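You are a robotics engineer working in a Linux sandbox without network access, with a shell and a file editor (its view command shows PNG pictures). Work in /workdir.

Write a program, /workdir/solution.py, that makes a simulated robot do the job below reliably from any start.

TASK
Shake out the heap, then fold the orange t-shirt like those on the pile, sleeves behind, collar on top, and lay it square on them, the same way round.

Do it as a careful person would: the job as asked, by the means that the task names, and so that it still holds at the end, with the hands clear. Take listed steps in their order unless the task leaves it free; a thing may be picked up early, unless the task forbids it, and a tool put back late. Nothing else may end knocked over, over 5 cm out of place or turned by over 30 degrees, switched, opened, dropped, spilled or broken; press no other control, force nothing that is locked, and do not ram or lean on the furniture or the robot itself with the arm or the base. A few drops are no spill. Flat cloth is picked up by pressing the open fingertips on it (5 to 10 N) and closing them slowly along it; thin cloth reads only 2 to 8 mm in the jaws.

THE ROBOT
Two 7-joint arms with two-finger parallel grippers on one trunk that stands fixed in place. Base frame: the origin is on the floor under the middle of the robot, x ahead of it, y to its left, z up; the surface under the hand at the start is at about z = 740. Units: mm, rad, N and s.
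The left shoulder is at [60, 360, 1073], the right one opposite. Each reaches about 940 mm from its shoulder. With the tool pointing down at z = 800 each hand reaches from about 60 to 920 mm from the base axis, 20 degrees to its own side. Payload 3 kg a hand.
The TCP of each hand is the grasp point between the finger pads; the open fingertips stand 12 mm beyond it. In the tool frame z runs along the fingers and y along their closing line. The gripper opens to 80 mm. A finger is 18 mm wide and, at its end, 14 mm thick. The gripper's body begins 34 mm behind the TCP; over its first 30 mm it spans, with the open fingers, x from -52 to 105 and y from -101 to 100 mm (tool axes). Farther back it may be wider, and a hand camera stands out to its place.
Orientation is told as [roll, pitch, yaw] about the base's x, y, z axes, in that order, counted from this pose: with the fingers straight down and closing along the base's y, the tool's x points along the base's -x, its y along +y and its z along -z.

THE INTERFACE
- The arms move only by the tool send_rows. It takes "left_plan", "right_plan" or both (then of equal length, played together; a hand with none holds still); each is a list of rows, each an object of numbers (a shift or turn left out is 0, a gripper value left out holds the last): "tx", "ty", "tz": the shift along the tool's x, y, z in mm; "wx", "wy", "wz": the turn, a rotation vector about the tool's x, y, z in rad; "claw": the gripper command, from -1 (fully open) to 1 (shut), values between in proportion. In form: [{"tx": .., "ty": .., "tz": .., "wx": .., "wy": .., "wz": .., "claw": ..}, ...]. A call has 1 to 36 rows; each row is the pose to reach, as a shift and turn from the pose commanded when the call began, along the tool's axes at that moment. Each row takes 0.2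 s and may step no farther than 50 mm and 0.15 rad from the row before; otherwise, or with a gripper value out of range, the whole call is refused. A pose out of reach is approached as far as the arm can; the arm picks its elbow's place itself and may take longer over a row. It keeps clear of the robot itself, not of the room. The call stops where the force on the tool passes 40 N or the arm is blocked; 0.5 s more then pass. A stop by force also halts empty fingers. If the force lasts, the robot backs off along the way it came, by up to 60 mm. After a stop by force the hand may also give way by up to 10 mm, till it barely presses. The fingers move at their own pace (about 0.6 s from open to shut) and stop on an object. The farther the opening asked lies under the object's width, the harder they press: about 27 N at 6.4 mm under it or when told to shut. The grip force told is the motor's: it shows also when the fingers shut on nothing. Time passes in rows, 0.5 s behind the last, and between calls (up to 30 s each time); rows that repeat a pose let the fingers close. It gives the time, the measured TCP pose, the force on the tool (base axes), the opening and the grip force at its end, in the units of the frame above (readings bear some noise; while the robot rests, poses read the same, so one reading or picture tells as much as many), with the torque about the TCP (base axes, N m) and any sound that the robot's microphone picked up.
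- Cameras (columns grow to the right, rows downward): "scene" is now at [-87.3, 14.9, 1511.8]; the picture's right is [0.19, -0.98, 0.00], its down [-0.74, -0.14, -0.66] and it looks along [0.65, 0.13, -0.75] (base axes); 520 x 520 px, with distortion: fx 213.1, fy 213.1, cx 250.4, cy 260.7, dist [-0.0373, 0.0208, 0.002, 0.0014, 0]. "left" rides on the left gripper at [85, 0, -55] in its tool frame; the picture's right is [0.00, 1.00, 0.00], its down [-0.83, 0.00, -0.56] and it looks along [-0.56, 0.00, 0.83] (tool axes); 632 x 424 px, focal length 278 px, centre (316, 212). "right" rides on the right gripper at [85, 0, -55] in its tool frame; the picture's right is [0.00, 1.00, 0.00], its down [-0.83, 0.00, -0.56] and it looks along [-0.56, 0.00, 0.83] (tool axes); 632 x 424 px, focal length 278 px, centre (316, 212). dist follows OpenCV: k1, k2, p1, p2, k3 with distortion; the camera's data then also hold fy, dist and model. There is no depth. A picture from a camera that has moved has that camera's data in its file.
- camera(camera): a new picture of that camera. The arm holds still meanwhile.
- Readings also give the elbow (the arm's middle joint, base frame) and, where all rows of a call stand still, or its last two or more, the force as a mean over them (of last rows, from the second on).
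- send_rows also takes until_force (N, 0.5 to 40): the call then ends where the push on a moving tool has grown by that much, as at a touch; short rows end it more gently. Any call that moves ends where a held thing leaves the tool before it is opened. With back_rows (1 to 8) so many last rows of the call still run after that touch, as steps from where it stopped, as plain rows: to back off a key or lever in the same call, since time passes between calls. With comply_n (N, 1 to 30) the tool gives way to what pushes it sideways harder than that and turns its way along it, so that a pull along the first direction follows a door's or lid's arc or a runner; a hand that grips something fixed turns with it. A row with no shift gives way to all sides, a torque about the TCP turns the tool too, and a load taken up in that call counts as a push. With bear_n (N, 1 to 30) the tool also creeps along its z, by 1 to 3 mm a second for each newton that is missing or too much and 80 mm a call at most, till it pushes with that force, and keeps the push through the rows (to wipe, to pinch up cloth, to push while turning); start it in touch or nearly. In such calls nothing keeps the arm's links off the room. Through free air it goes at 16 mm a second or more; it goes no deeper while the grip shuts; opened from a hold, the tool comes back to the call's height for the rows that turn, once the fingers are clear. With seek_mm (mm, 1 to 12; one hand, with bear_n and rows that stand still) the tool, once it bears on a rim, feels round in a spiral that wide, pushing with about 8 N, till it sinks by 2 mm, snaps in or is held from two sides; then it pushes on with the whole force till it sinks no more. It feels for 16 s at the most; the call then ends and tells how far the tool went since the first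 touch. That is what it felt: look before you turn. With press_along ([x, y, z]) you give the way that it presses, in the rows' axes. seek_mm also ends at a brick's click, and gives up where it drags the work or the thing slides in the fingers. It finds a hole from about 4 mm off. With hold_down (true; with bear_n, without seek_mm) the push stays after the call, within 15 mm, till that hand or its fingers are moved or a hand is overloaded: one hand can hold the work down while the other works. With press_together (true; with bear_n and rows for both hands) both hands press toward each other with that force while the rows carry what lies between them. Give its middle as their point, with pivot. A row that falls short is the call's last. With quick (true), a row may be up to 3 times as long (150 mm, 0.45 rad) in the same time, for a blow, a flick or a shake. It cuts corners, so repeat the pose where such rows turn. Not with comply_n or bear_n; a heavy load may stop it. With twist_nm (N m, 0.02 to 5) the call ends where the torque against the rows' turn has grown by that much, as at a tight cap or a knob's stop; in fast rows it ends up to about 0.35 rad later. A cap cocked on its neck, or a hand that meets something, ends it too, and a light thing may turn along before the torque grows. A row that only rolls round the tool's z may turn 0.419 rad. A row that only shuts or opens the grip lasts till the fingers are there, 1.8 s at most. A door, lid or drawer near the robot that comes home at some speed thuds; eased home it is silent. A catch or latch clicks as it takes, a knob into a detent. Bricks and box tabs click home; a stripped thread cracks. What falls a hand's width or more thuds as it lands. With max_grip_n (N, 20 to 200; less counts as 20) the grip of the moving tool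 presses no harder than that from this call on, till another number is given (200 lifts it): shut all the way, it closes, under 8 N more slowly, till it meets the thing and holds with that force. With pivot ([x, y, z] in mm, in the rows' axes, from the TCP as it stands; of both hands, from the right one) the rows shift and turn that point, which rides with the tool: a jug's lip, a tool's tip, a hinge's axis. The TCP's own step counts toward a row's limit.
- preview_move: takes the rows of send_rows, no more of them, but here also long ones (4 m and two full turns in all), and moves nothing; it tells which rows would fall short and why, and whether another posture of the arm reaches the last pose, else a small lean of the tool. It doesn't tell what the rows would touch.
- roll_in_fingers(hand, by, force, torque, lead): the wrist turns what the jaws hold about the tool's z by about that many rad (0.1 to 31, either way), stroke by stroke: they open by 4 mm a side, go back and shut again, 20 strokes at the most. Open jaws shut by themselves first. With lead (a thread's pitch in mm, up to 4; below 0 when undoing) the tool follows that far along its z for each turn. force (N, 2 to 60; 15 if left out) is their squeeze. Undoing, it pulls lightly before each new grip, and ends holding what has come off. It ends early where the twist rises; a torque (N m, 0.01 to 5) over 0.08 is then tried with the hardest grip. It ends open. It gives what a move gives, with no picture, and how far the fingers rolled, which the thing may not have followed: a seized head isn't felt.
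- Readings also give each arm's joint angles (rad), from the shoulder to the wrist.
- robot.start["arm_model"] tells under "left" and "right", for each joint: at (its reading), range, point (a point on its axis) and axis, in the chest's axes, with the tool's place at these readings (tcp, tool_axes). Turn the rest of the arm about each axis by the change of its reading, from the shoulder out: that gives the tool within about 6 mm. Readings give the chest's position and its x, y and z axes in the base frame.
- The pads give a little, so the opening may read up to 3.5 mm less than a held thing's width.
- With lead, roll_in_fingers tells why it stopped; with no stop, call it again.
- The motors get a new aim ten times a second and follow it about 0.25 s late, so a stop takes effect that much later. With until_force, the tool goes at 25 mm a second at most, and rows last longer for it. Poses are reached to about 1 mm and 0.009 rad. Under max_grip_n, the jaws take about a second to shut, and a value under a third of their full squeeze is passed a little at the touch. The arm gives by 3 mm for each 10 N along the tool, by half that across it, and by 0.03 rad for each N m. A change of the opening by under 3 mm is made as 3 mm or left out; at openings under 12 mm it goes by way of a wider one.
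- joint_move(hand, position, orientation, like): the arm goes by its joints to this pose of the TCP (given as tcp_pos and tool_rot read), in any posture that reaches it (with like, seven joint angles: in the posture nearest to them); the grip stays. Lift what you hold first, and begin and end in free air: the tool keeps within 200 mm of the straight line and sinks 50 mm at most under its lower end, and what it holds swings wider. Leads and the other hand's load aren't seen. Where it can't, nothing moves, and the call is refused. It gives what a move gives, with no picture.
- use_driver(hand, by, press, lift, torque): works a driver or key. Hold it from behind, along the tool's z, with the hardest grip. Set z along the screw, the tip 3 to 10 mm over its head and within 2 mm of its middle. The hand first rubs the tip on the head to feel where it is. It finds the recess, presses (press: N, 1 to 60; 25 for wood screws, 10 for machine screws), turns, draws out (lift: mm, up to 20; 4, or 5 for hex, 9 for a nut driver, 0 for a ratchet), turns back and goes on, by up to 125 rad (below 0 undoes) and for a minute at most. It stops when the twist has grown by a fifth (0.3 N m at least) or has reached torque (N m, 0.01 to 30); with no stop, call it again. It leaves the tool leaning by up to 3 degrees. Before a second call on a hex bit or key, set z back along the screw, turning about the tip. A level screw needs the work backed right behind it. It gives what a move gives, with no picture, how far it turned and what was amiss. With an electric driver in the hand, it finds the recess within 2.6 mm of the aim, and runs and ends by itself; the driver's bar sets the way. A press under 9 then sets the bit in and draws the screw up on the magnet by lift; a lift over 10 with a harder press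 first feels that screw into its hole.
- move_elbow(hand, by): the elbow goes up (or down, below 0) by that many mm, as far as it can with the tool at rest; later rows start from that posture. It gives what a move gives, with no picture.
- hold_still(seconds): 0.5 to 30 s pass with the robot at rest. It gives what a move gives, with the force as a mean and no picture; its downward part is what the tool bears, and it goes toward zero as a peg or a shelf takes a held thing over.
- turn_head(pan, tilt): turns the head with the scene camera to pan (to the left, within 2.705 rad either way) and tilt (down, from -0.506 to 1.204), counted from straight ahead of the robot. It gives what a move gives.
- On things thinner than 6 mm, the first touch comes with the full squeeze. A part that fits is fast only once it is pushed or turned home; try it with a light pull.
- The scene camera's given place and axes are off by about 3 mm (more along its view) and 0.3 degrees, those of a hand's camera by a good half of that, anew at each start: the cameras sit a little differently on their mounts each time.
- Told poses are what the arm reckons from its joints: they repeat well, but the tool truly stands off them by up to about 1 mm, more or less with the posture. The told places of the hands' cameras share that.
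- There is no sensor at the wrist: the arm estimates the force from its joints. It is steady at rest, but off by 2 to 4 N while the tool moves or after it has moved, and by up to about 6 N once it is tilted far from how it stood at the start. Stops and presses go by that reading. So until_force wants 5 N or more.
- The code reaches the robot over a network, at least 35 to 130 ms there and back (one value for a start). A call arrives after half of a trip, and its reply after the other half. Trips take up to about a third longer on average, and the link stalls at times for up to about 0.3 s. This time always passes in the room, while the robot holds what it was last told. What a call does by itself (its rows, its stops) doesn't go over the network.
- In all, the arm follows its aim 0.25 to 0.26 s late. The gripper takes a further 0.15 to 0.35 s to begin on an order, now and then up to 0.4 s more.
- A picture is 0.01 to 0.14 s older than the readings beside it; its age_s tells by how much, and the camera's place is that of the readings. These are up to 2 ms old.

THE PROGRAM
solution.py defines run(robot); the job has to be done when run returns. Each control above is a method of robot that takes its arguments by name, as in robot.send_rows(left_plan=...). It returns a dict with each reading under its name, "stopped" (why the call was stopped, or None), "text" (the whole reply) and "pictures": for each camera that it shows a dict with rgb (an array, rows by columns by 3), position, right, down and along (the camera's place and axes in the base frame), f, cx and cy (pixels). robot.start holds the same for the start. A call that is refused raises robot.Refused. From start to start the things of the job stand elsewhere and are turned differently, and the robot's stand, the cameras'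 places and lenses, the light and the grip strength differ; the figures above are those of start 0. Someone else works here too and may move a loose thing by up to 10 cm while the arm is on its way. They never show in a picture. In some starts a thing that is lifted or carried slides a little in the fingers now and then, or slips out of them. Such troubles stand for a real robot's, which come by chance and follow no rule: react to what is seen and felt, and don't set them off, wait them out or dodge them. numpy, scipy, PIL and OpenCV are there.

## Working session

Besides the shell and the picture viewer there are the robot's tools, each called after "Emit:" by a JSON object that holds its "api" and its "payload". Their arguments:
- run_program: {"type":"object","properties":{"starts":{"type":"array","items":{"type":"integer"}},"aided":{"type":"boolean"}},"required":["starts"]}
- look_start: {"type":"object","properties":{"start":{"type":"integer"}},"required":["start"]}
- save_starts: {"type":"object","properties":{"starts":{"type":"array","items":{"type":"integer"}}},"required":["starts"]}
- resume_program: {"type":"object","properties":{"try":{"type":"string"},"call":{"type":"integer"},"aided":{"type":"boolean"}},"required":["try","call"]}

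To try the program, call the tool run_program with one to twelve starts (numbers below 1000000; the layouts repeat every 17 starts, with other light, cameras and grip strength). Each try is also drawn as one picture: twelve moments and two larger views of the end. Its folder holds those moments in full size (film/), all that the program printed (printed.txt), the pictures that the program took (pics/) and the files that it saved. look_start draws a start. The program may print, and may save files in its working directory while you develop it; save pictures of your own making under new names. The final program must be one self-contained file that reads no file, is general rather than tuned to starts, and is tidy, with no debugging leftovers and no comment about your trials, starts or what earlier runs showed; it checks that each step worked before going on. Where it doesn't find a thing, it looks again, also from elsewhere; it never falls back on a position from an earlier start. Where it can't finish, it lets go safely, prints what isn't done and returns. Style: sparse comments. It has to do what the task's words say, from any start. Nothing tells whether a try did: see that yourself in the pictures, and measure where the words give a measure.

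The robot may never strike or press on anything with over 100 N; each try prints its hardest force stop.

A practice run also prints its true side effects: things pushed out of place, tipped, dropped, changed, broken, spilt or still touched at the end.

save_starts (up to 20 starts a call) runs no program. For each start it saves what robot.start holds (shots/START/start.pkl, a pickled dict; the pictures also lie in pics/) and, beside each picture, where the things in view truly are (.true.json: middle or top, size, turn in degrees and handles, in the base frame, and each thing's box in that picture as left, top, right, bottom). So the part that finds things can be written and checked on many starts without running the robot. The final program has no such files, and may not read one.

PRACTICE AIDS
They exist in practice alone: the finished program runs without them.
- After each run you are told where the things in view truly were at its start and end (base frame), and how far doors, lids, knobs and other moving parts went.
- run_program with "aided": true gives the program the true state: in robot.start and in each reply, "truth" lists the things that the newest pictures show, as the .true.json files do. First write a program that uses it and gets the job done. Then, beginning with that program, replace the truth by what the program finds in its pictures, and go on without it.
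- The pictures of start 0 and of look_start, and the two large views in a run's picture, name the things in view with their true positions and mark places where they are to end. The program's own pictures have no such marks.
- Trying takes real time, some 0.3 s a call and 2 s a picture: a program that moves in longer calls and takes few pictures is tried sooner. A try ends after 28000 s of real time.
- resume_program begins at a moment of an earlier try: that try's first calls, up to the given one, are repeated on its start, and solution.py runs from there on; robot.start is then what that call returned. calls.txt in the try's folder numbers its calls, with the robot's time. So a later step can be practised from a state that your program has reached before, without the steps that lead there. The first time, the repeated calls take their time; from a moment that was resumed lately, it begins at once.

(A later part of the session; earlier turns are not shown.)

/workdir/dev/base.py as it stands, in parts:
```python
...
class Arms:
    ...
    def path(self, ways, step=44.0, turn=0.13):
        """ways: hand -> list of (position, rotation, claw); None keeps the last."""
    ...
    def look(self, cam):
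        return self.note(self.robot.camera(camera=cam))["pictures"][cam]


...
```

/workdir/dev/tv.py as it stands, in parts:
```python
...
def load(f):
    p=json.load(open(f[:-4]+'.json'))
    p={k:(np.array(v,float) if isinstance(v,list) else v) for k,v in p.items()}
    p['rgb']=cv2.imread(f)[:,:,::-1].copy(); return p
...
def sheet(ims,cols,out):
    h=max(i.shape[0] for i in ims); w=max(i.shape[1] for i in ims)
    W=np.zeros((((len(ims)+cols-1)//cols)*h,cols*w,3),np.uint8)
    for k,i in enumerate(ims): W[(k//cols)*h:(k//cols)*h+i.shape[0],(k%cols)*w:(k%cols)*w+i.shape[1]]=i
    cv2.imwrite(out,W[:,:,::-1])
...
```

View /workdir/v/s.png

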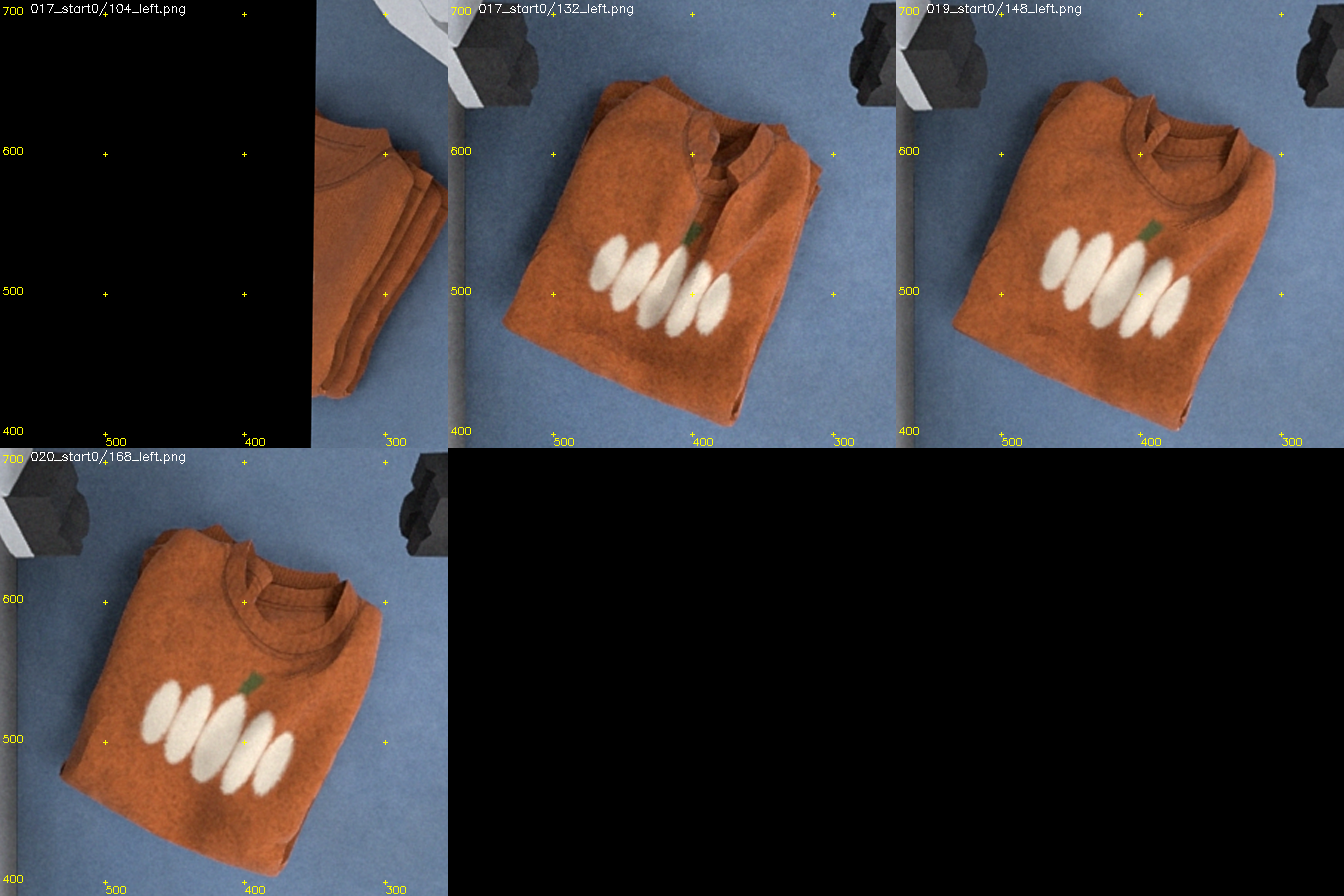

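```bash
mkdir -p /workdir/src; cd /workdir; cat > src/a_head.py <<'E'
"""Shake out a heaped T-shirt, fold it like those on the pile and lay it on them."""
import itertools
import math
from typing import NamedTuple

import cv2
import numpy as np
from scipy import ndimage
from scipy.spatial.transform import Rotation

HANDS = ("left", "right")
SIDE = {"left": 1, "right": -1}
TABLE = 740.0
QUARTER = math.pi / 2

# The garment lying flat: width of the body, and length from the hem to the collar's tips.
BODY, LENGTH = 320.0, 430.0


class Setback(Exception):
    """A step did not work; the job can go on from a new look."""


def unit(angle):
    return np.array([math.cos(angle), math.sin(angle)])


def heading(v):
    return math.atan2(v[1], v[0])


def wrap(angle, period=2 * math.pi):
    return (angle + period / 2) % period - period / 2


class Frame(NamedTuple):
    """Axes on the table: u runs along the angle, v to its left."""
    origin: np.ndarray
    angle: float

    @property
    def axes(self):
        return np.array([unit(self.angle), unit(self.angle + QUARTER)])

    def at(self, u, v=0.0):
        return self.origin + np.stack(np.broadcast_arrays(u, v), -1) @ self.axes

    def local(self, points):
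        return (points - self.origin) @ self.axes.T

E
cat > src/b_vision.py <<'E'

# ---------------------------------------------------------------- seeing

CELL = 2.0
CORNER = np.array([150.0, -650.0])
GRID = CORNER + CELL * np.stack(np.mgrid[:550, :800], -1)


def sample(layer, points):
    index = np.rint((np.asarray(points) - CORNER) / CELL).astype(int)
    return layer[np.clip(index[..., 0], 0, layer.shape[0] - 1), np.clip(index[..., 1], 0, layer.shape[1] - 1)]


def disc(radius):
    size = 2 * round(radius / CELL) + 1
    return cv2.getStructuringElement(cv2.MORPH_ELLIPSE, (size, size))


def morph(mask, operation, radius):
    return cv2.morphologyEx(mask.astype(np.uint8), operation, disc(radius)) > 0


def blobs(mask, least_area):
    labels, count = ndimage.label(mask)
    areas = np.bincount(labels.ravel(), minlength=count + 1)[1:] * CELL ** 2
    return [labels == k + 1 for k in np.argsort(-areas) if areas[k] >= least_area]


def hull_mask(points):
    cells = np.rint((points - CORNER) / CELL).astype(np.int32)[:, ::-1]
    return cv2.fillConvexPoly(np.zeros(GRID.shape[:2], np.uint8), cv2.convexHull(cells.copy()), 1) > 0


def distance_from(mask):
    return CELL * cv2.distanceTransform((~mask).astype(np.uint8), cv2.DIST_L2, 5)


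class View:
    """A hand camera's picture, seen from above on a level plane at height z."""

    def __init__(self, picture, z):
        self.picture, self.z = picture, z
        self.eye = np.asarray(picture["position"], float)
        rays = np.dstack([GRID, np.full(GRID.shape[:2], z)]) - self.eye
        depth = np.maximum(rays @ picture["along"], 1e-3)
        a, b = rays @ picture["right"] / depth, rays @ picture["down"] / depth
        column, row = picture["cx"] + picture["f"] * a, picture["cy"] + picture["f"] * b
        rgb = picture["rgb"].astype(np.float32)
        fingers = (b > 0.25) & (np.abs(a) > 0.32) & (np.abs(a) < 0.32 + 1.2 * b)
        self.seen = (column > 1) & (column < rgb.shape[1] - 2) & (row > 1) & (row < rgb.shape[0] - 2) & ~fingers
        self.rgb = cv2.remap(cv2.GaussianBlur(rgb, (0, 0), 0.8), column.astype(np.float32), row.astype(np.float32),
                             cv2.INTER_LINEAR)
        level = np.log(self.rgb + 3)
        self.tint = level[..., [0, 2]] - level[..., [1]]
        red, blue = self.tint[..., 0], self.tint[..., 1]
        orange = morph(self.seen & (red > 0.4) & (blue < -0.2) & (blue > -0.3 - 1.1 * red), cv2.MORPH_OPEN, 2)
        self.cloth = orange | (morph(orange, cv2.MORPH_DILATE, 4) & self.seen & (red - blue > 0.35))
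        self.filled = ndimage.binary_fill_holes(self.cloth)

    def cast(self, points, z):
        """Where points at height z appear on this view's plane."""
        return self.eye[:2] + (points - self.eye[:2]) * (self.eye[2] - self.z) / (self.eye[2] - z)

    def pale(self):
        if not self.cloth.any():
            return self.cloth
        blue = self.rgb[..., 2]
        warm = self.tint[..., 0] - self.tint[..., 1]
        return self.seen & (blue > 2.2 * np.median(blue[self.cloth])) & (warm > -0.2) & ~self.cloth

    def motifs(self):
        """Frames of the pale prints that lie wholly on orange cloth; u is across the print's longer side."""
        found = []
        for blob in blobs(morph(self.pale() & self.filled, cv2.MORPH_CLOSE, 8), 3000):
            points = GRID[blob]
            spread, axes = np.linalg.eigh(np.cov(points.T))
            if spread[1] < 50 ** 2 and 1.3 < spread[1] / spread[0] < 5:
                found.append(Frame(points.mean(0), heading(axes[:, 0])))
        return found

    def table(self, probe):
        """The connected surface that has the colour prevailing in the probe region."""
        bare = self.seen & ~self.filled
        if not (bare & probe).any():
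            return np.zeros_like(bare)
        usual = np.median(self.tint[bare & probe], 0)
        alike = np.linalg.norm(cv2.GaussianBlur(self.tint, (0, 0), 1.5) - usual, axis=-1) < 0.19
        return morph(bare & alike, cv2.MORPH_OPEN, 6)


def extents(points, stations, half=5.0):
    """Least and greatest v of local points in bands around the stations on u; nan where there are none."""
    out = np.full((len(stations), 2), np.nan)
    for k, u in enumerate(stations):
        band = points[np.abs(points[:, 0] - u) <= half, 1]
        if len(band) > 2:
            out[k] = band.min() - CELL / 2, band.max() + CELL / 2
    return out[:, 0], out[:, 1]


class Pile(NamedTuple):
    """The stack of folded shirts; the frame is at its middle and u points to the collar."""
    frame: Frame
    width: float
    length: float
    top: float
    motif: float

    def corners(self, margin=0.0):
        u, v = self.length / 2 + margin, self.width / 2 + margin
        return self.frame.at(np.array([u, u, -u, -u]), np.array([v, -v, -v, v]))

    def silhouette(self, view, margin):
        return hull_mask(np.vstack([view.cast(self.corners(margin), z) for z in (TABLE, self.top)]))

    def moved_to(self, motif):
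        angle = self.frame.angle + wrap(motif.angle - self.frame.angle, math.pi)
        return self._replace(frame=Frame(motif.origin - self.motif * unit(angle), angle))


def measure_pile(picture, motif, top):
    """The folded shirt round a print, from a picture taken above it; None if there is no such shape."""
    rim = View(picture, top - 12)
    blob = next((b for b in blobs(rim.filled, 15000) if sample(b, motif.origin)), None)
    if blob is None:
        return None
    steps = np.arange(0.0, 220.0)

    def reach(u, v, du, dv):
        inside = sample(blob, motif.at(np.asarray(u)[..., None] + du * steps, np.asarray(v)[..., None] + dv * steps))
        return np.where(inside.all(-1), steps[-1], inside.argmin(-1))

    lanes = np.linspace(-60, 60, 13)
    ahead, behind = reach(0.0, lanes, 1, 0), reach(0.0, lanes, -1, 0)
    if np.median(behind) > np.median(ahead):
        return measure_pile(picture, motif._replace(angle=wrap(motif.angle + math.pi)), top)
    front, back = np.percentile(ahead, 85) + 4, np.median(behind)
    left, right = (np.percentile(reach(np.linspace(-40, 100, 15), 0.0, 0, s), 40) for s in (1, -1))
    width, length = min(left + right, 2 * min(left, right) + 10) + 4, front + back
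    if not (0.45 * BODY < width < 0.75 * BODY and 0.4 * LENGTH < length < 0.65 * LENGTH):
        return None
    return Pile(Frame(motif.at((front - back) / 2), motif.angle), width, length, top, (back - front) / 2)


def height_by_parallax(first, second):
    """The height of a point, from (view, place on its plane) in two views."""
    (a, p), (b, q) = first, second
    slope_a, slope_b = (p - a.eye[:2]) / (a.z - a.eye[2]), (q - b.eye[:2]) / (b.z - b.eye[2])
    gap = (p - slope_a * a.z) - (q - slope_b * b.z)
    return float(-gap @ (slope_a - slope_b) / np.sum((slope_a - slope_b) ** 2))


class Shape:
    """The outline of the loose shirt."""

    def __init__(self, mask, view):
        self.mask = mask
        self.points = GRID[mask]
        self.centre = self.points.mean(0)
        self.printed = (view.pale() & mask).sum() * CELL ** 2 > 1200
        hull = cv2.convexHull(self.points.astype(np.float32))
        self.tips = cv2.approxPolyDP(hull, 5, True)[:, 0].astype(float)

    def inset(self, tip, depth):
        """The point about that deep in the cloth behind a tip."""
        near = self.points[np.linalg.norm(self.points - tip, axis=1) < 1.6 * depth].mean(0)
        return tip + depth * (near - tip) / np.linalg.norm(near - tip)

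    def hems(self):
        """Straight edges of the body's width between square corners, as (flaw, frame, width), the best first.

        The frame is at the edge's middle and u points out of the cloth.
        """
        found = []
        for right, left in itertools.permutations(self.tips, 2):
            width = np.linalg.norm(left - right)
            if not 0.82 * BODY < width < 1.08 * BODY:
                continue
            frame = Frame((left + right) / 2, heading(left - right) - QUARTER)
            local = frame.local(self.points)
            _, edge = extents(local[:, ::-1], np.linspace(-0.45, 0.45, 10) * width)
            low, high = extents(local, [-25, -50, -75])
            flaws = np.r_[edge, 0.5 * (high - width / 2), 0.5 * (low + width / 2)]
            if np.all(np.abs(flaws) < 20):
                found.append((np.abs(flaws).mean() + 0.1 * abs(width - BODY), frame, width))
        return sorted(found, key=lambda hem: hem[0])

    def aligned(self, frame, stations, middle=lambda low, high: (low + high) / 2):
        """The frame set onto the middle line at the stations and onto the end that u points to."""
        line = middle(*extents(frame.local(self.points), stations))
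        good = np.isfinite(line)
        if good.sum() < 0.6 * len(stations):
            raise Setback("the shirt is not where it was left")
        slope, offset = np.polyfit(stations[good], line[good], 1)
        frame = Frame(frame.at(0.0, offset), frame.angle + math.atan(slope))
        _, end = extents(frame.local(self.points)[:, ::-1], np.linspace(-60, 60, 7))
        return Frame(frame.at(np.nanmedian(end)), frame.angle)

E
cat > dev/t2.py <<'E'
import sys,glob,time; sys.path.insert(0,'dev')
from tv import load,sheet
exec(open('src/a_head.py').read()+open('src/b_vision.py').read())
PILE=[(546,414,-23),(546,477,-18),(716,283,0),(644,292,-21),(784,360,13),(581,595,19),(665,428,-1),(452,345,16),(733,329,14),(807,462,5),(712,342,15),(614,395,11),(615,331,-6),(561,269,18),(669,507,0),(804,327,-17),(649,344,-32)]
def draw(v,masks):
    im=np.clip(v.rgb*1.2,0,255).astype(np.uint8); im[~v.seen]//=3
    for m,c in masks:
        im[m&~morph(m,cv2.MORPH_ERODE,2)]=c
    return np.ascontiguousarray(im[::-1,::-1])
if __name__=='__main__':
  ims=[]
  probe=hull_mask(np.array([[520,-200],[800,-200],[800,350],[520,350.]]))
  for k in range(17):
    d=glob.glob(f'runs/02[34]_start{17+k}')[0]+'/pics/'; x,y,h=PILE[k]
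    pics=[load(d+f+'.png') for f in ('002_left','005_left','009_left','011_left')]
    t0=time.time(); vs=[View(p,780) for p in pics]; ms=[v.motifs() for v in vs]
    ok=[(v,m[0]) for v,m in zip(vs,ms) if m]
    ok.sort(key=lambda o:np.linalg.norm(o[0].eye[:2]-(x,y)))
    z=height_by_parallax((ok[0][0],ok[0][1].origin),(ok[-1][0],ok[-1][1].origin)) if len(ok)>1 else 782
    p=ok[0][0].picture; m=View(p,z).motifs()[0]; pl=measure_pile(p,m,z)
    T=Frame(np.array([x,y],float),math.radians(h))
    print(k,[len(m) for m in ms],'z %.1f'%z,'motif',T.local(m.origin).round(1),*( ('err',T.local(pl.frame.origin).round(1),'ang %.1f'%math.degrees(wrap(pl.frame.angle-T.angle)),'size %.0f %.0f'%(pl.width,pl.length)) if pl else ('none',)),'t %.2f'%(time.time()-t0))
    v=View(pics[2],743); ims.append(cv2.resize(draw(v,[(v.table(probe),(0,255,255)),(v.filled,(255,255,0)),(v.pale()&v.filled,(255,0,255))]),None,fx=0.5,fy=0.5,interpolation=cv2.INTER_AREA))
  sheet(ims,4,'v/s.png')
E
python3 dev/t2.py
```

```text
0 [1, 1, 1, 1] z 775.8 motif [-37.9  -1.4] err [-1.7 -0.9] ang 0.8 size 188 226 t 0.26
1 [1, 1, 0, 1] z 775.1 motif [-36.    3.6] err [0.6 4.1] ang 0.8 size 190 225 t 0.23
2 [1, 1, 1, 0] z 776.7 motif [-40.    0.6] err [-4.7  0.7] ang 0.1 size 188 231 t 0.20
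3 [1, 1, 1, 0] z 772.1 motif [-36.8  -2.9] err [-0.5 -2.4] ang 0.8 size 186 229 t 0.22
4 [0, 1, 0, 0] z 782.0 motif [-43.3  -1. ] err [-8.6 -1.3] ang -0.5 size 184 231 t 0.18
5 [0, 1, 0, 0] z 782.0 motif [-39.1  -4.3] err [-3.  -3.1] ang 1.9 size 195 224 t 0.18
6 [1, 1, 1, 0] z 775.9 motif [-34.5  -1.1] err [ 1.3 -0.9] ang 0.4 size 190 228 t 0.21
7 [1, 0, 0, 1] z 775.1 motif [-40.6   2.3] err [-3.9  2.7] ang 0.6 size 185 225 t 0.21
8 [1, 1, 1, 0] z 773.8 motif [-36.2  -2.5] err [-1.4 -2. ] ang 0.8 size 186 232 t 0.20
9 [0, 1, 1, 0] z 775.0 motif [-37.6   2.1] err [-3.4  1.9] ang -0.2 size 186 234 t 0.21
10 [1, 1, 1, 0] z 777.2 motif [-39.4   2.2] err [-4.3  2.5] ang 0.4 size 185 230 t 0.22
11 [1, 1, 1, 0] z 779.9 motif [-37.9   0.8] err [-0.7  1.4] ang 0.8 size 187 226 t 0.20
12 [1, 1, 1, 0] z 776.6 motif [-40.5   0.6] err [-3.8  0.7] ang 0.1 size 186 227 t 0.20
13 [1, 1, 1, 0] z 781.4 motif [-41.3   4. ] err [-4.3  4.7] ang 1.1 size 186 226 t 0.19
14 [0, 1, 0, 0] z 782.0 motif [-37.7  -1.9] err [-2.5 -1. ] ang 1.5 size 190 224 t 0.20
15 [0, 1, 0, 0] z 782.0 motif [-40.8  -0.4] err [-6.2 -0.8] ang -0.8 size 186 233 t 0.20
16 [1, 1, 1, 0] z 776.4 motif [-38.1   1.2] err [-2.3  1.3] ang 0.1 size 188 228 t 0.21
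```

View /workdir/v/s.png

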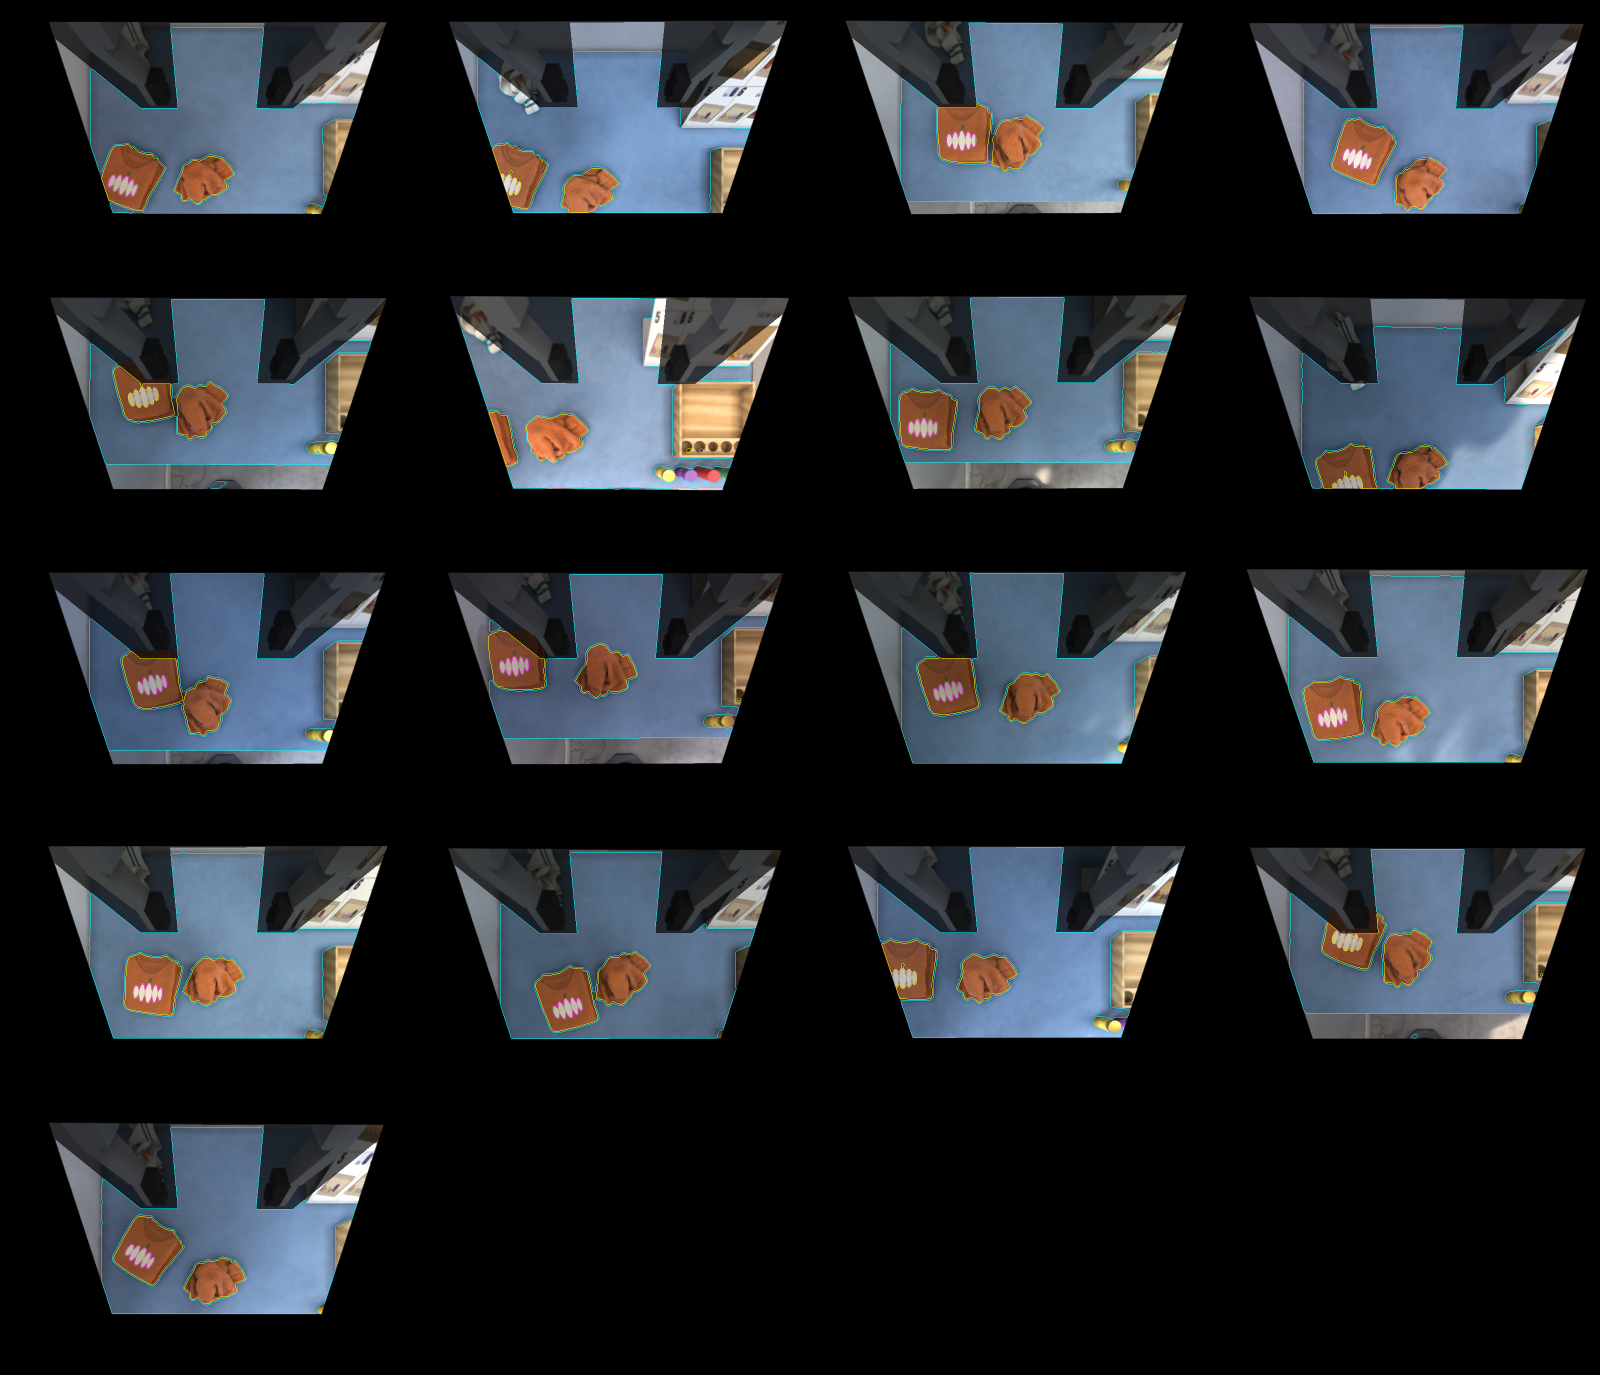

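Emit:
{"api": "save_starts", "payload": {"starts": [100,101,102,103,104,105,106,107,108,109,110,111,112,113,114,115,116,117,118,119]}}

```text
shots/100: start.pkl, pics/000_scene.true.json, pics/000_right.true.json, pics/000_left.true.json
shots/101: start.pkl, pics/000_scene.true.json, pics/000_right.true.json, pics/000_left.true.json
shots/102: start.pkl, pics/000_scene.true.json, pics/000_right.true.json, pics/000_left.true.json
shots/103: start.pkl, pics/000_scene.true.json, pics/000_right.true.json, pics/000_left.true.json
shots/104: start.pkl, pics/000_scene.true.json, pics/000_right.true.json, pics/000_left.true.json
shots/105: start.pkl, pics/000_scene.true.json, pics/000_right.true.json, pics/000_left.true.json
shots/106: start.pkl, pics/000_scene.true.json, pics/000_right.true.json, pics/000_left.true.json
shots/107: start.pkl, pics/000_scene.true.json, pics/000_right.true.json, pics/000_left.true.json
shots/108: start.pkl, pics/000_scene.true.json, pics/000_right.true.json, pics/000_left.true.json
shots/109: start.pkl, pics/000_scene.true.json, pics/000_right.true.json, pics/000_left.true.json
shots/110: start.pkl, pics/000_scene.true.json, pics/000_right.true.json, pics/000_left.true.json
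shots/111: start.pkl, pics/000_scene.true.json, pics/000_right.true.json, pics/000_left.true.json
shots/112: start.pkl, pics/000_scene.true.json, pics/000_right.true.json, pics/000_left.true.json
shots/113: start.pkl, pics/000_scene.true.json, pics/000_right.true.json, pics/000_left.true.json
shots/114: start.pkl, pics/000_scene.true.json, pics/000_right.true.json, pics/000_left.true.json
shots/115: start.pkl, pics/000_scene.true.json, pics/000_right.true.json, pics/000_left.true.json
shots/116: start.pkl, pics/000_scene.true.json, pics/000_right.true.json, pics/000_left.true.json
shots/117: start.pkl, pics/000_scene.true.json, pics/000_right.true.json, pics/000_left.true.json
shots/118: start.pkl, pics/000_scene.true.json, pics/000_right.true.json, pics/000_left.true.json
shots/119: start.pkl, pics/000_scene.true.json, pics/000_right.true.json, pics/000_left.true.json
```

Emit:
{"api": "save_starts", "payload": {"starts": [120,121,122,123,124,125,126,127,128,129,130,131,132,133,134,135,136,137,138,139]}}

```text
shots/120: start.pkl, pics/000_scene.true.json, pics/000_right.true.json, pics/000_left.true.json
shots/121: start.pkl, pics/000_scene.true.json, pics/000_right.true.json, pics/000_left.true.json
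shots/122: start.pkl, pics/000_scene.true.json, pics/000_right.true.json, pics/000_left.true.json
shots/123: start.pkl, pics/000_scene.true.json, pics/000_right.true.json, pics/000_left.true.json
shots/124: start.pkl, pics/000_scene.true.json, pics/000_right.true.json, pics/000_left.true.json
shots/125: start.pkl, pics/000_scene.true.json, pics/000_right.true.json, pics/000_left.true.json
shots/126: start.pkl, pics/000_scene.true.json, pics/000_right.true.json, pics/000_left.true.json
shots/127: start.pkl, pics/000_scene.true.json, pics/000_right.true.json, pics/000_left.true.json
shots/128: start.pkl, pics/000_scene.true.json, pics/000_right.true.json, pics/000_left.true.json
shots/129: start.pkl, pics/000_scene.true.json, pics/000_right.true.json, pics/000_left.true.json
shots/130: start.pkl, pics/000_scene.true.json, pics/000_right.true.json, pics/000_left.true.json
shots/131: start.pkl, pics/000_scene.true.json, pics/000_right.true.json, pics/000_left.true.json
shots/132: start.pkl, pics/000_scene.true.json, pics/000_right.true.json, pics/000_left.true.json
shots/133: start.pkl, pics/000_scene.true.json, pics/000_right.true.json, pics/000_left.true.json
shots/134: start.pkl, pics/000_scene.true.json, pics/000_right.true.json, pics/000_left.true.json
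shots/135: start.pkl, pics/000_scene.true.json, pics/000_right.true.json, pics/000_left.true.json
shots/136: start.pkl, pics/000_scene.true.json, pics/000_right.true.json, pics/000_left.true.json
shots/137: start.pkl, pics/000_scene.true.json, pics/000_right.true.json, pics/000_left.true.json
shots/138: start.pkl, pics/000_scene.true.json, pics/000_right.true.json, pics/000_left.true.json
shots/139: start.pkl, pics/000_scene.true.json, pics/000_right.true.json, pics/000_left.true.json
```

```bash
cd /workdir; cat > dev/t3.py <<'E'
import pickle,sys; sys.path.insert(0,'dev')
from t2 import *
ims=[]
probe=hull_mask(np.array([[520,-200],[800,-200],[800,350],[520,350.]]))
for k in list(range(100,140)):
    s=pickle.load(open(f'shots/{k}/start.pkl','rb'))
    for c in ('left',):
        p={a:(np.array(b) if isinstance(b,list) else b) for a,b in s['pictures'][c].items()}
        v=View(p,750)
        im=draw(v,[(v.table(probe),(0,255,255)),(v.filled,(255,255,0)),(v.pale()&v.filled,(255,0,255))])
        im=cv2.resize(im[100:400,80:560],None,fx=0.55,fy=0.55,interpolation=cv2.INTER_AREA); cv2.putText(im,str(k),(2,12),0,0.4,(255,255,255)); ims.append(im)
    for c in ('left','right'):
        p={a:(np.array(b) if isinstance(b,list) else b) for a,b in s['pictures'][c].items()}
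        v=View(p,750); core=morph(v.cloth,cv2.MORPH_ERODE,6)
        if core.sum()>500:
            r=np.percentile(v.tint[core][:,0],[1,50,99]); b=np.percentile(v.tint[core][:,1],[1,50,99]); t=np.median(v.tint[v.table(probe)],0)
            if r[0]<0.5 or b[2]>-0.33 or t[0]>-0.17: print(k,c,r.round(2),b.round(2),t.round(2),np.percentile(v.rgb[core][:,0],99))
sheet(ims,6,'v/s.png')
E
python3 dev/t3.py
```

```text
100 left [0.46 0.57 0.76] [-0.71 -0.46 -0.27] [-0.17  0.19] 182.24783
100 right [0.45 0.57 0.65] [-0.6  -0.46 -0.26] [-0.17  0.18] 180.19592
101 left [0.44 0.56 0.71] [-0.71 -0.53 -0.3 ] [-0.18  0.16] 198.52321
101 right [0.4  0.49 0.55] [-0.55 -0.48 -0.29] [-0.27  0.2 ] 176.6101
102 left [0.5  0.6  0.69] [-0.57 -0.48 -0.26] [-0.17  0.24] 152.47229
102 right [0.5  0.62 0.7 ] [-0.66 -0.55 -0.33] [-0.16  0.18] 132.03433
103 left [0.4  0.53 0.63] [-0.55 -0.44 -0.19] [-0.24  0.26] 171.03911
103 right [0.46 0.58 0.65] [-0.58 -0.48 -0.26] [-0.19  0.21] 139.60178
104 left [0.47 0.57 0.67] [-0.66 -0.51 -0.31] [-0.19  0.18] 144.64215
104 right [0.45 0.55 0.67] [-0.7  -0.49 -0.3 ] [-0.19  0.17] 134.35458
105 left [0.41 0.54 0.73] [-0.87 -0.62 -0.32] [-0.23  0.13] 134.31108
105 right [0.42 0.51 0.62] [-0.72 -0.52 -0.33] [-0.28  0.2 ] 105.45979
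106 left [0.42 0.51 0.69] [-0.61 -0.38 -0.21] [-0.24  0.27] 138.62361
106 right [0.4  0.5  0.56] [-0.51 -0.41 -0.2 ] [-0.27  0.28] 124.73659
107 left [0.45 0.55 0.6 ] [-0.56 -0.48 -0.27] [-0.19  0.19] 175.75572
107 right [0.42 0.53 0.64] [-0.56 -0.44 -0.23] [-0.21  0.21] 180.55019
108 left [0.48 0.61 0.75] [-0.75 -0.58 -0.34] [-0.14  0.13] 177.55821
108 right [0.49 0.6  0.67] [-0.64 -0.56 -0.35] [-0.16  0.14] 191.31459
109 left [0.41 0.53 0.77] [-0.72 -0.51 -0.26] [-0.25  0.22] 122.49311
109 right [0.45 0.53 0.59] [-0.62 -0.51 -0.33] [-0.25  0.2 ] 119.640625
110 left [0.44 0.55 0.7 ] [-0.67 -0.51 -0.27] [-0.22  0.2 ] 146.43712
110 right [0.42 0.53 0.61] [-0.65 -0.49 -0.29] [-0.23  0.18] 126.98014
111 left [0.46 0.56 0.63] [-0.53 -0.45 -0.26] [-0.19  0.21] 164.9512
111 right [0.41 0.52 0.62] [-0.58 -0.47 -0.24] [-0.26  0.24] 143.97388
112 left [0.45 0.54 0.6 ] [-0.58 -0.5  -0.32] [-0.2   0.17] 161.67368
112 right [0.45 0.57 0.71] [-0.78 -0.54 -0.29] [-0.2   0.18] 116.65252
113 left [0.5  0.62 0.75] [-0.8  -0.62 -0.34] [-0.17  0.14] 111.06019
113 right [0.5  0.61 0.79] [-0.7  -0.56 -0.31] [-0.18  0.2 ] 110.81977
114 left [0.51 0.61 0.73] [-0.66 -0.52 -0.29] [-0.17  0.22] 195.3396
114 right [0.44 0.57 0.77] [-0.7  -0.53 -0.27] [-0.21  0.21] 160.24225
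115 left [0.44 0.55 0.71] [-0.63 -0.49 -0.26] [-0.21  0.21] 196.96751
115 right [0.5  0.6  0.67] [-0.61 -0.51 -0.31] [-0.18  0.2 ] 162.76216
116 left [0.38 0.46 0.59] [-0.58 -0.42 -0.25] [-0.31  0.27] 148.07454
116 right [0.43 0.54 0.61] [-0.59 -0.49 -0.28] [-0.25  0.22] 147.43585
117 left [0.47 0.57 0.73] [-0.74 -0.51 -0.31] [-0.19  0.18] 151.09529
117 right [0.44 0.57 0.66] [-0.7  -0.54 -0.31] [-0.18  0.13] 164.73853
118 left [0.49 0.64 0.87] [-0.84 -0.56 -0.3 ] [-0.13  0.16] 173.38606
118 right [0.47 0.59 0.64] [-0.6  -0.52 -0.31] [-0.17  0.19] 193.844
119 left [0.43 0.55 0.67] [-0.66 -0.51 -0.25] [-0.22  0.22] 136.56339
119 right [0.48 0.59 0.73] [-0.59 -0.47 -0.22] [-0.2   0.27] 101.54163
120 left [0.5  0.61 0.82] [-0.85 -0.58 -0.33] [-0.17  0.17] 139.41592
120 right [0.43 0.65 0.77] [-0.8  -0.61 -0.38] [-0.12  0.13] 123.24309
121 left [0.52 0.68 0.78] [-0.76 -0.58 -0.33] [-0.07  0.12] 180.7198
121 right [0.48 0.6  0.71] [-0.72 -0.56 -0.32] [-0.17  0.17] 113.06263
122 left [0.43 0.57 0.7 ] [-0.69 -0.55 -0.27] [-0.17  0.16] 220.13553
122 right [0.46 0.59 0.66] [-0.6  -0.52 -0.28] [-0.19  0.18] 190.59262
123 left [0.44 0.55 0.74] [-0.74 -0.48 -0.28] [-0.21  0.19] 134.93294
123 right [0.4  0.55 0.64] [-0.61 -0.47 -0.21] [-0.22  0.22] 125.2483
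124 left [0.45 0.55 0.67] [-0.65 -0.49 -0.27] [-0.22  0.21] 130.48727
124 right [0.41 0.52 0.6 ] [-0.57 -0.46 -0.24] [-0.25  0.24] 125.80053
125 left [0.48 0.61 0.89] [-0.83 -0.58 -0.3 ] [-0.18  0.18] 119.15247
125 right [0.48 0.6  0.72] [-0.76 -0.58 -0.31] [-0.19  0.18] 128.51257
126 left [0.4  0.54 0.74] [-0.79 -0.54 -0.27] [-0.25  0.2 ] 151.27222
126 right [0.43 0.51 0.57] [-0.59 -0.5  -0.3 ] [-0.27  0.23] 134.69524
127 left [0.45 0.54 0.71] [-0.65 -0.44 -0.26] [-0.19  0.2 ] 176.48083
127 right [0.4  0.49 0.55] [-0.52 -0.43 -0.24] [-0.28  0.26] 141.84682
128 left [0.5  0.63 0.78] [-0.72 -0.53 -0.33] [-0.11  0.14] 208.7139
128 right [0.42 0.64 0.72] [-0.75 -0.57 -0.33] [-0.11  0.13] 181.411
129 left [0.44 0.56 0.77] [-0.71 -0.44 -0.22] [-0.21  0.25] 142.28809
129 right [0.45 0.57 0.68] [-0.63 -0.48 -0.24] [-0.21  0.24] 115.60285
130 left [0.52 0.64 0.78] [-0.83 -0.59 -0.33] [-0.13  0.14] 154.08119
130 right [0.5  0.63 0.88] [-0.86 -0.65 -0.36] [-0.17  0.14] 95.30618
131 left [0.39 0.5  0.63] [-0.6  -0.48 -0.26] [-0.27  0.23] 170.8868
131 right [0.44 0.55 0.63] [-0.6  -0.5  -0.28] [-0.21  0.18] 166.94101
132 left [0.48 0.6  0.78] [-0.83 -0.57 -0.32] [-0.18  0.18] 152.40527
132 right [0.5  0.66 0.86] [-0.83 -0.62 -0.31] [-0.15  0.17] 95.315025
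133 left [0.41 0.5  0.59] [-0.46 -0.37 -0.22] [-0.25  0.27] 176.27667
133 right [0.41 0.49 0.55] [-0.47 -0.38 -0.22] [-0.25  0.25] 213.76527
134 left [0.47 0.57 0.79] [-0.82 -0.51 -0.31] [-0.2   0.18] 129.66338
134 right [0.43 0.54 0.65] [-0.65 -0.47 -0.27] [-0.23  0.22] 114.24171
135 left [0.47 0.59 0.75] [-0.85 -0.6  -0.33] [-0.17  0.13] 152.34094
135 right [0.46 0.58 0.67] [-0.81 -0.65 -0.39] [-0.19  0.07] 127.15749
136 left [0.45 0.56 0.75] [-0.76 -0.5  -0.27] [-0.2   0.21] 161.2641
136 right [0.41 0.63 0.73] [-0.74 -0.58 -0.37] [-0.15  0.18] 146.4037
137 left [0.47 0.58 0.71] [-0.74 -0.56 -0.31] [-0.19  0.16] 158.35776
137 right [0.47 0.57 0.63] [-0.67 -0.56 -0.35] [-0.2   0.15] 150.7851
138 left [0.43 0.54 0.71] [-0.72 -0.49 -0.26] [-0.22  0.22] 156.62672
138 right [0.43 0.55 0.62] [-0.61 -0.49 -0.26] [-0.21  0.2 ] 158.00726
139 left [0.44 0.56 0.65] [-0.67 -0.52 -0.28] [-0.2   0.18] 129.30139
139 right [0.46 0.55 0.71] [-0.77 -0.5  -0.29] [-0.22  0.21] 105.37829
```

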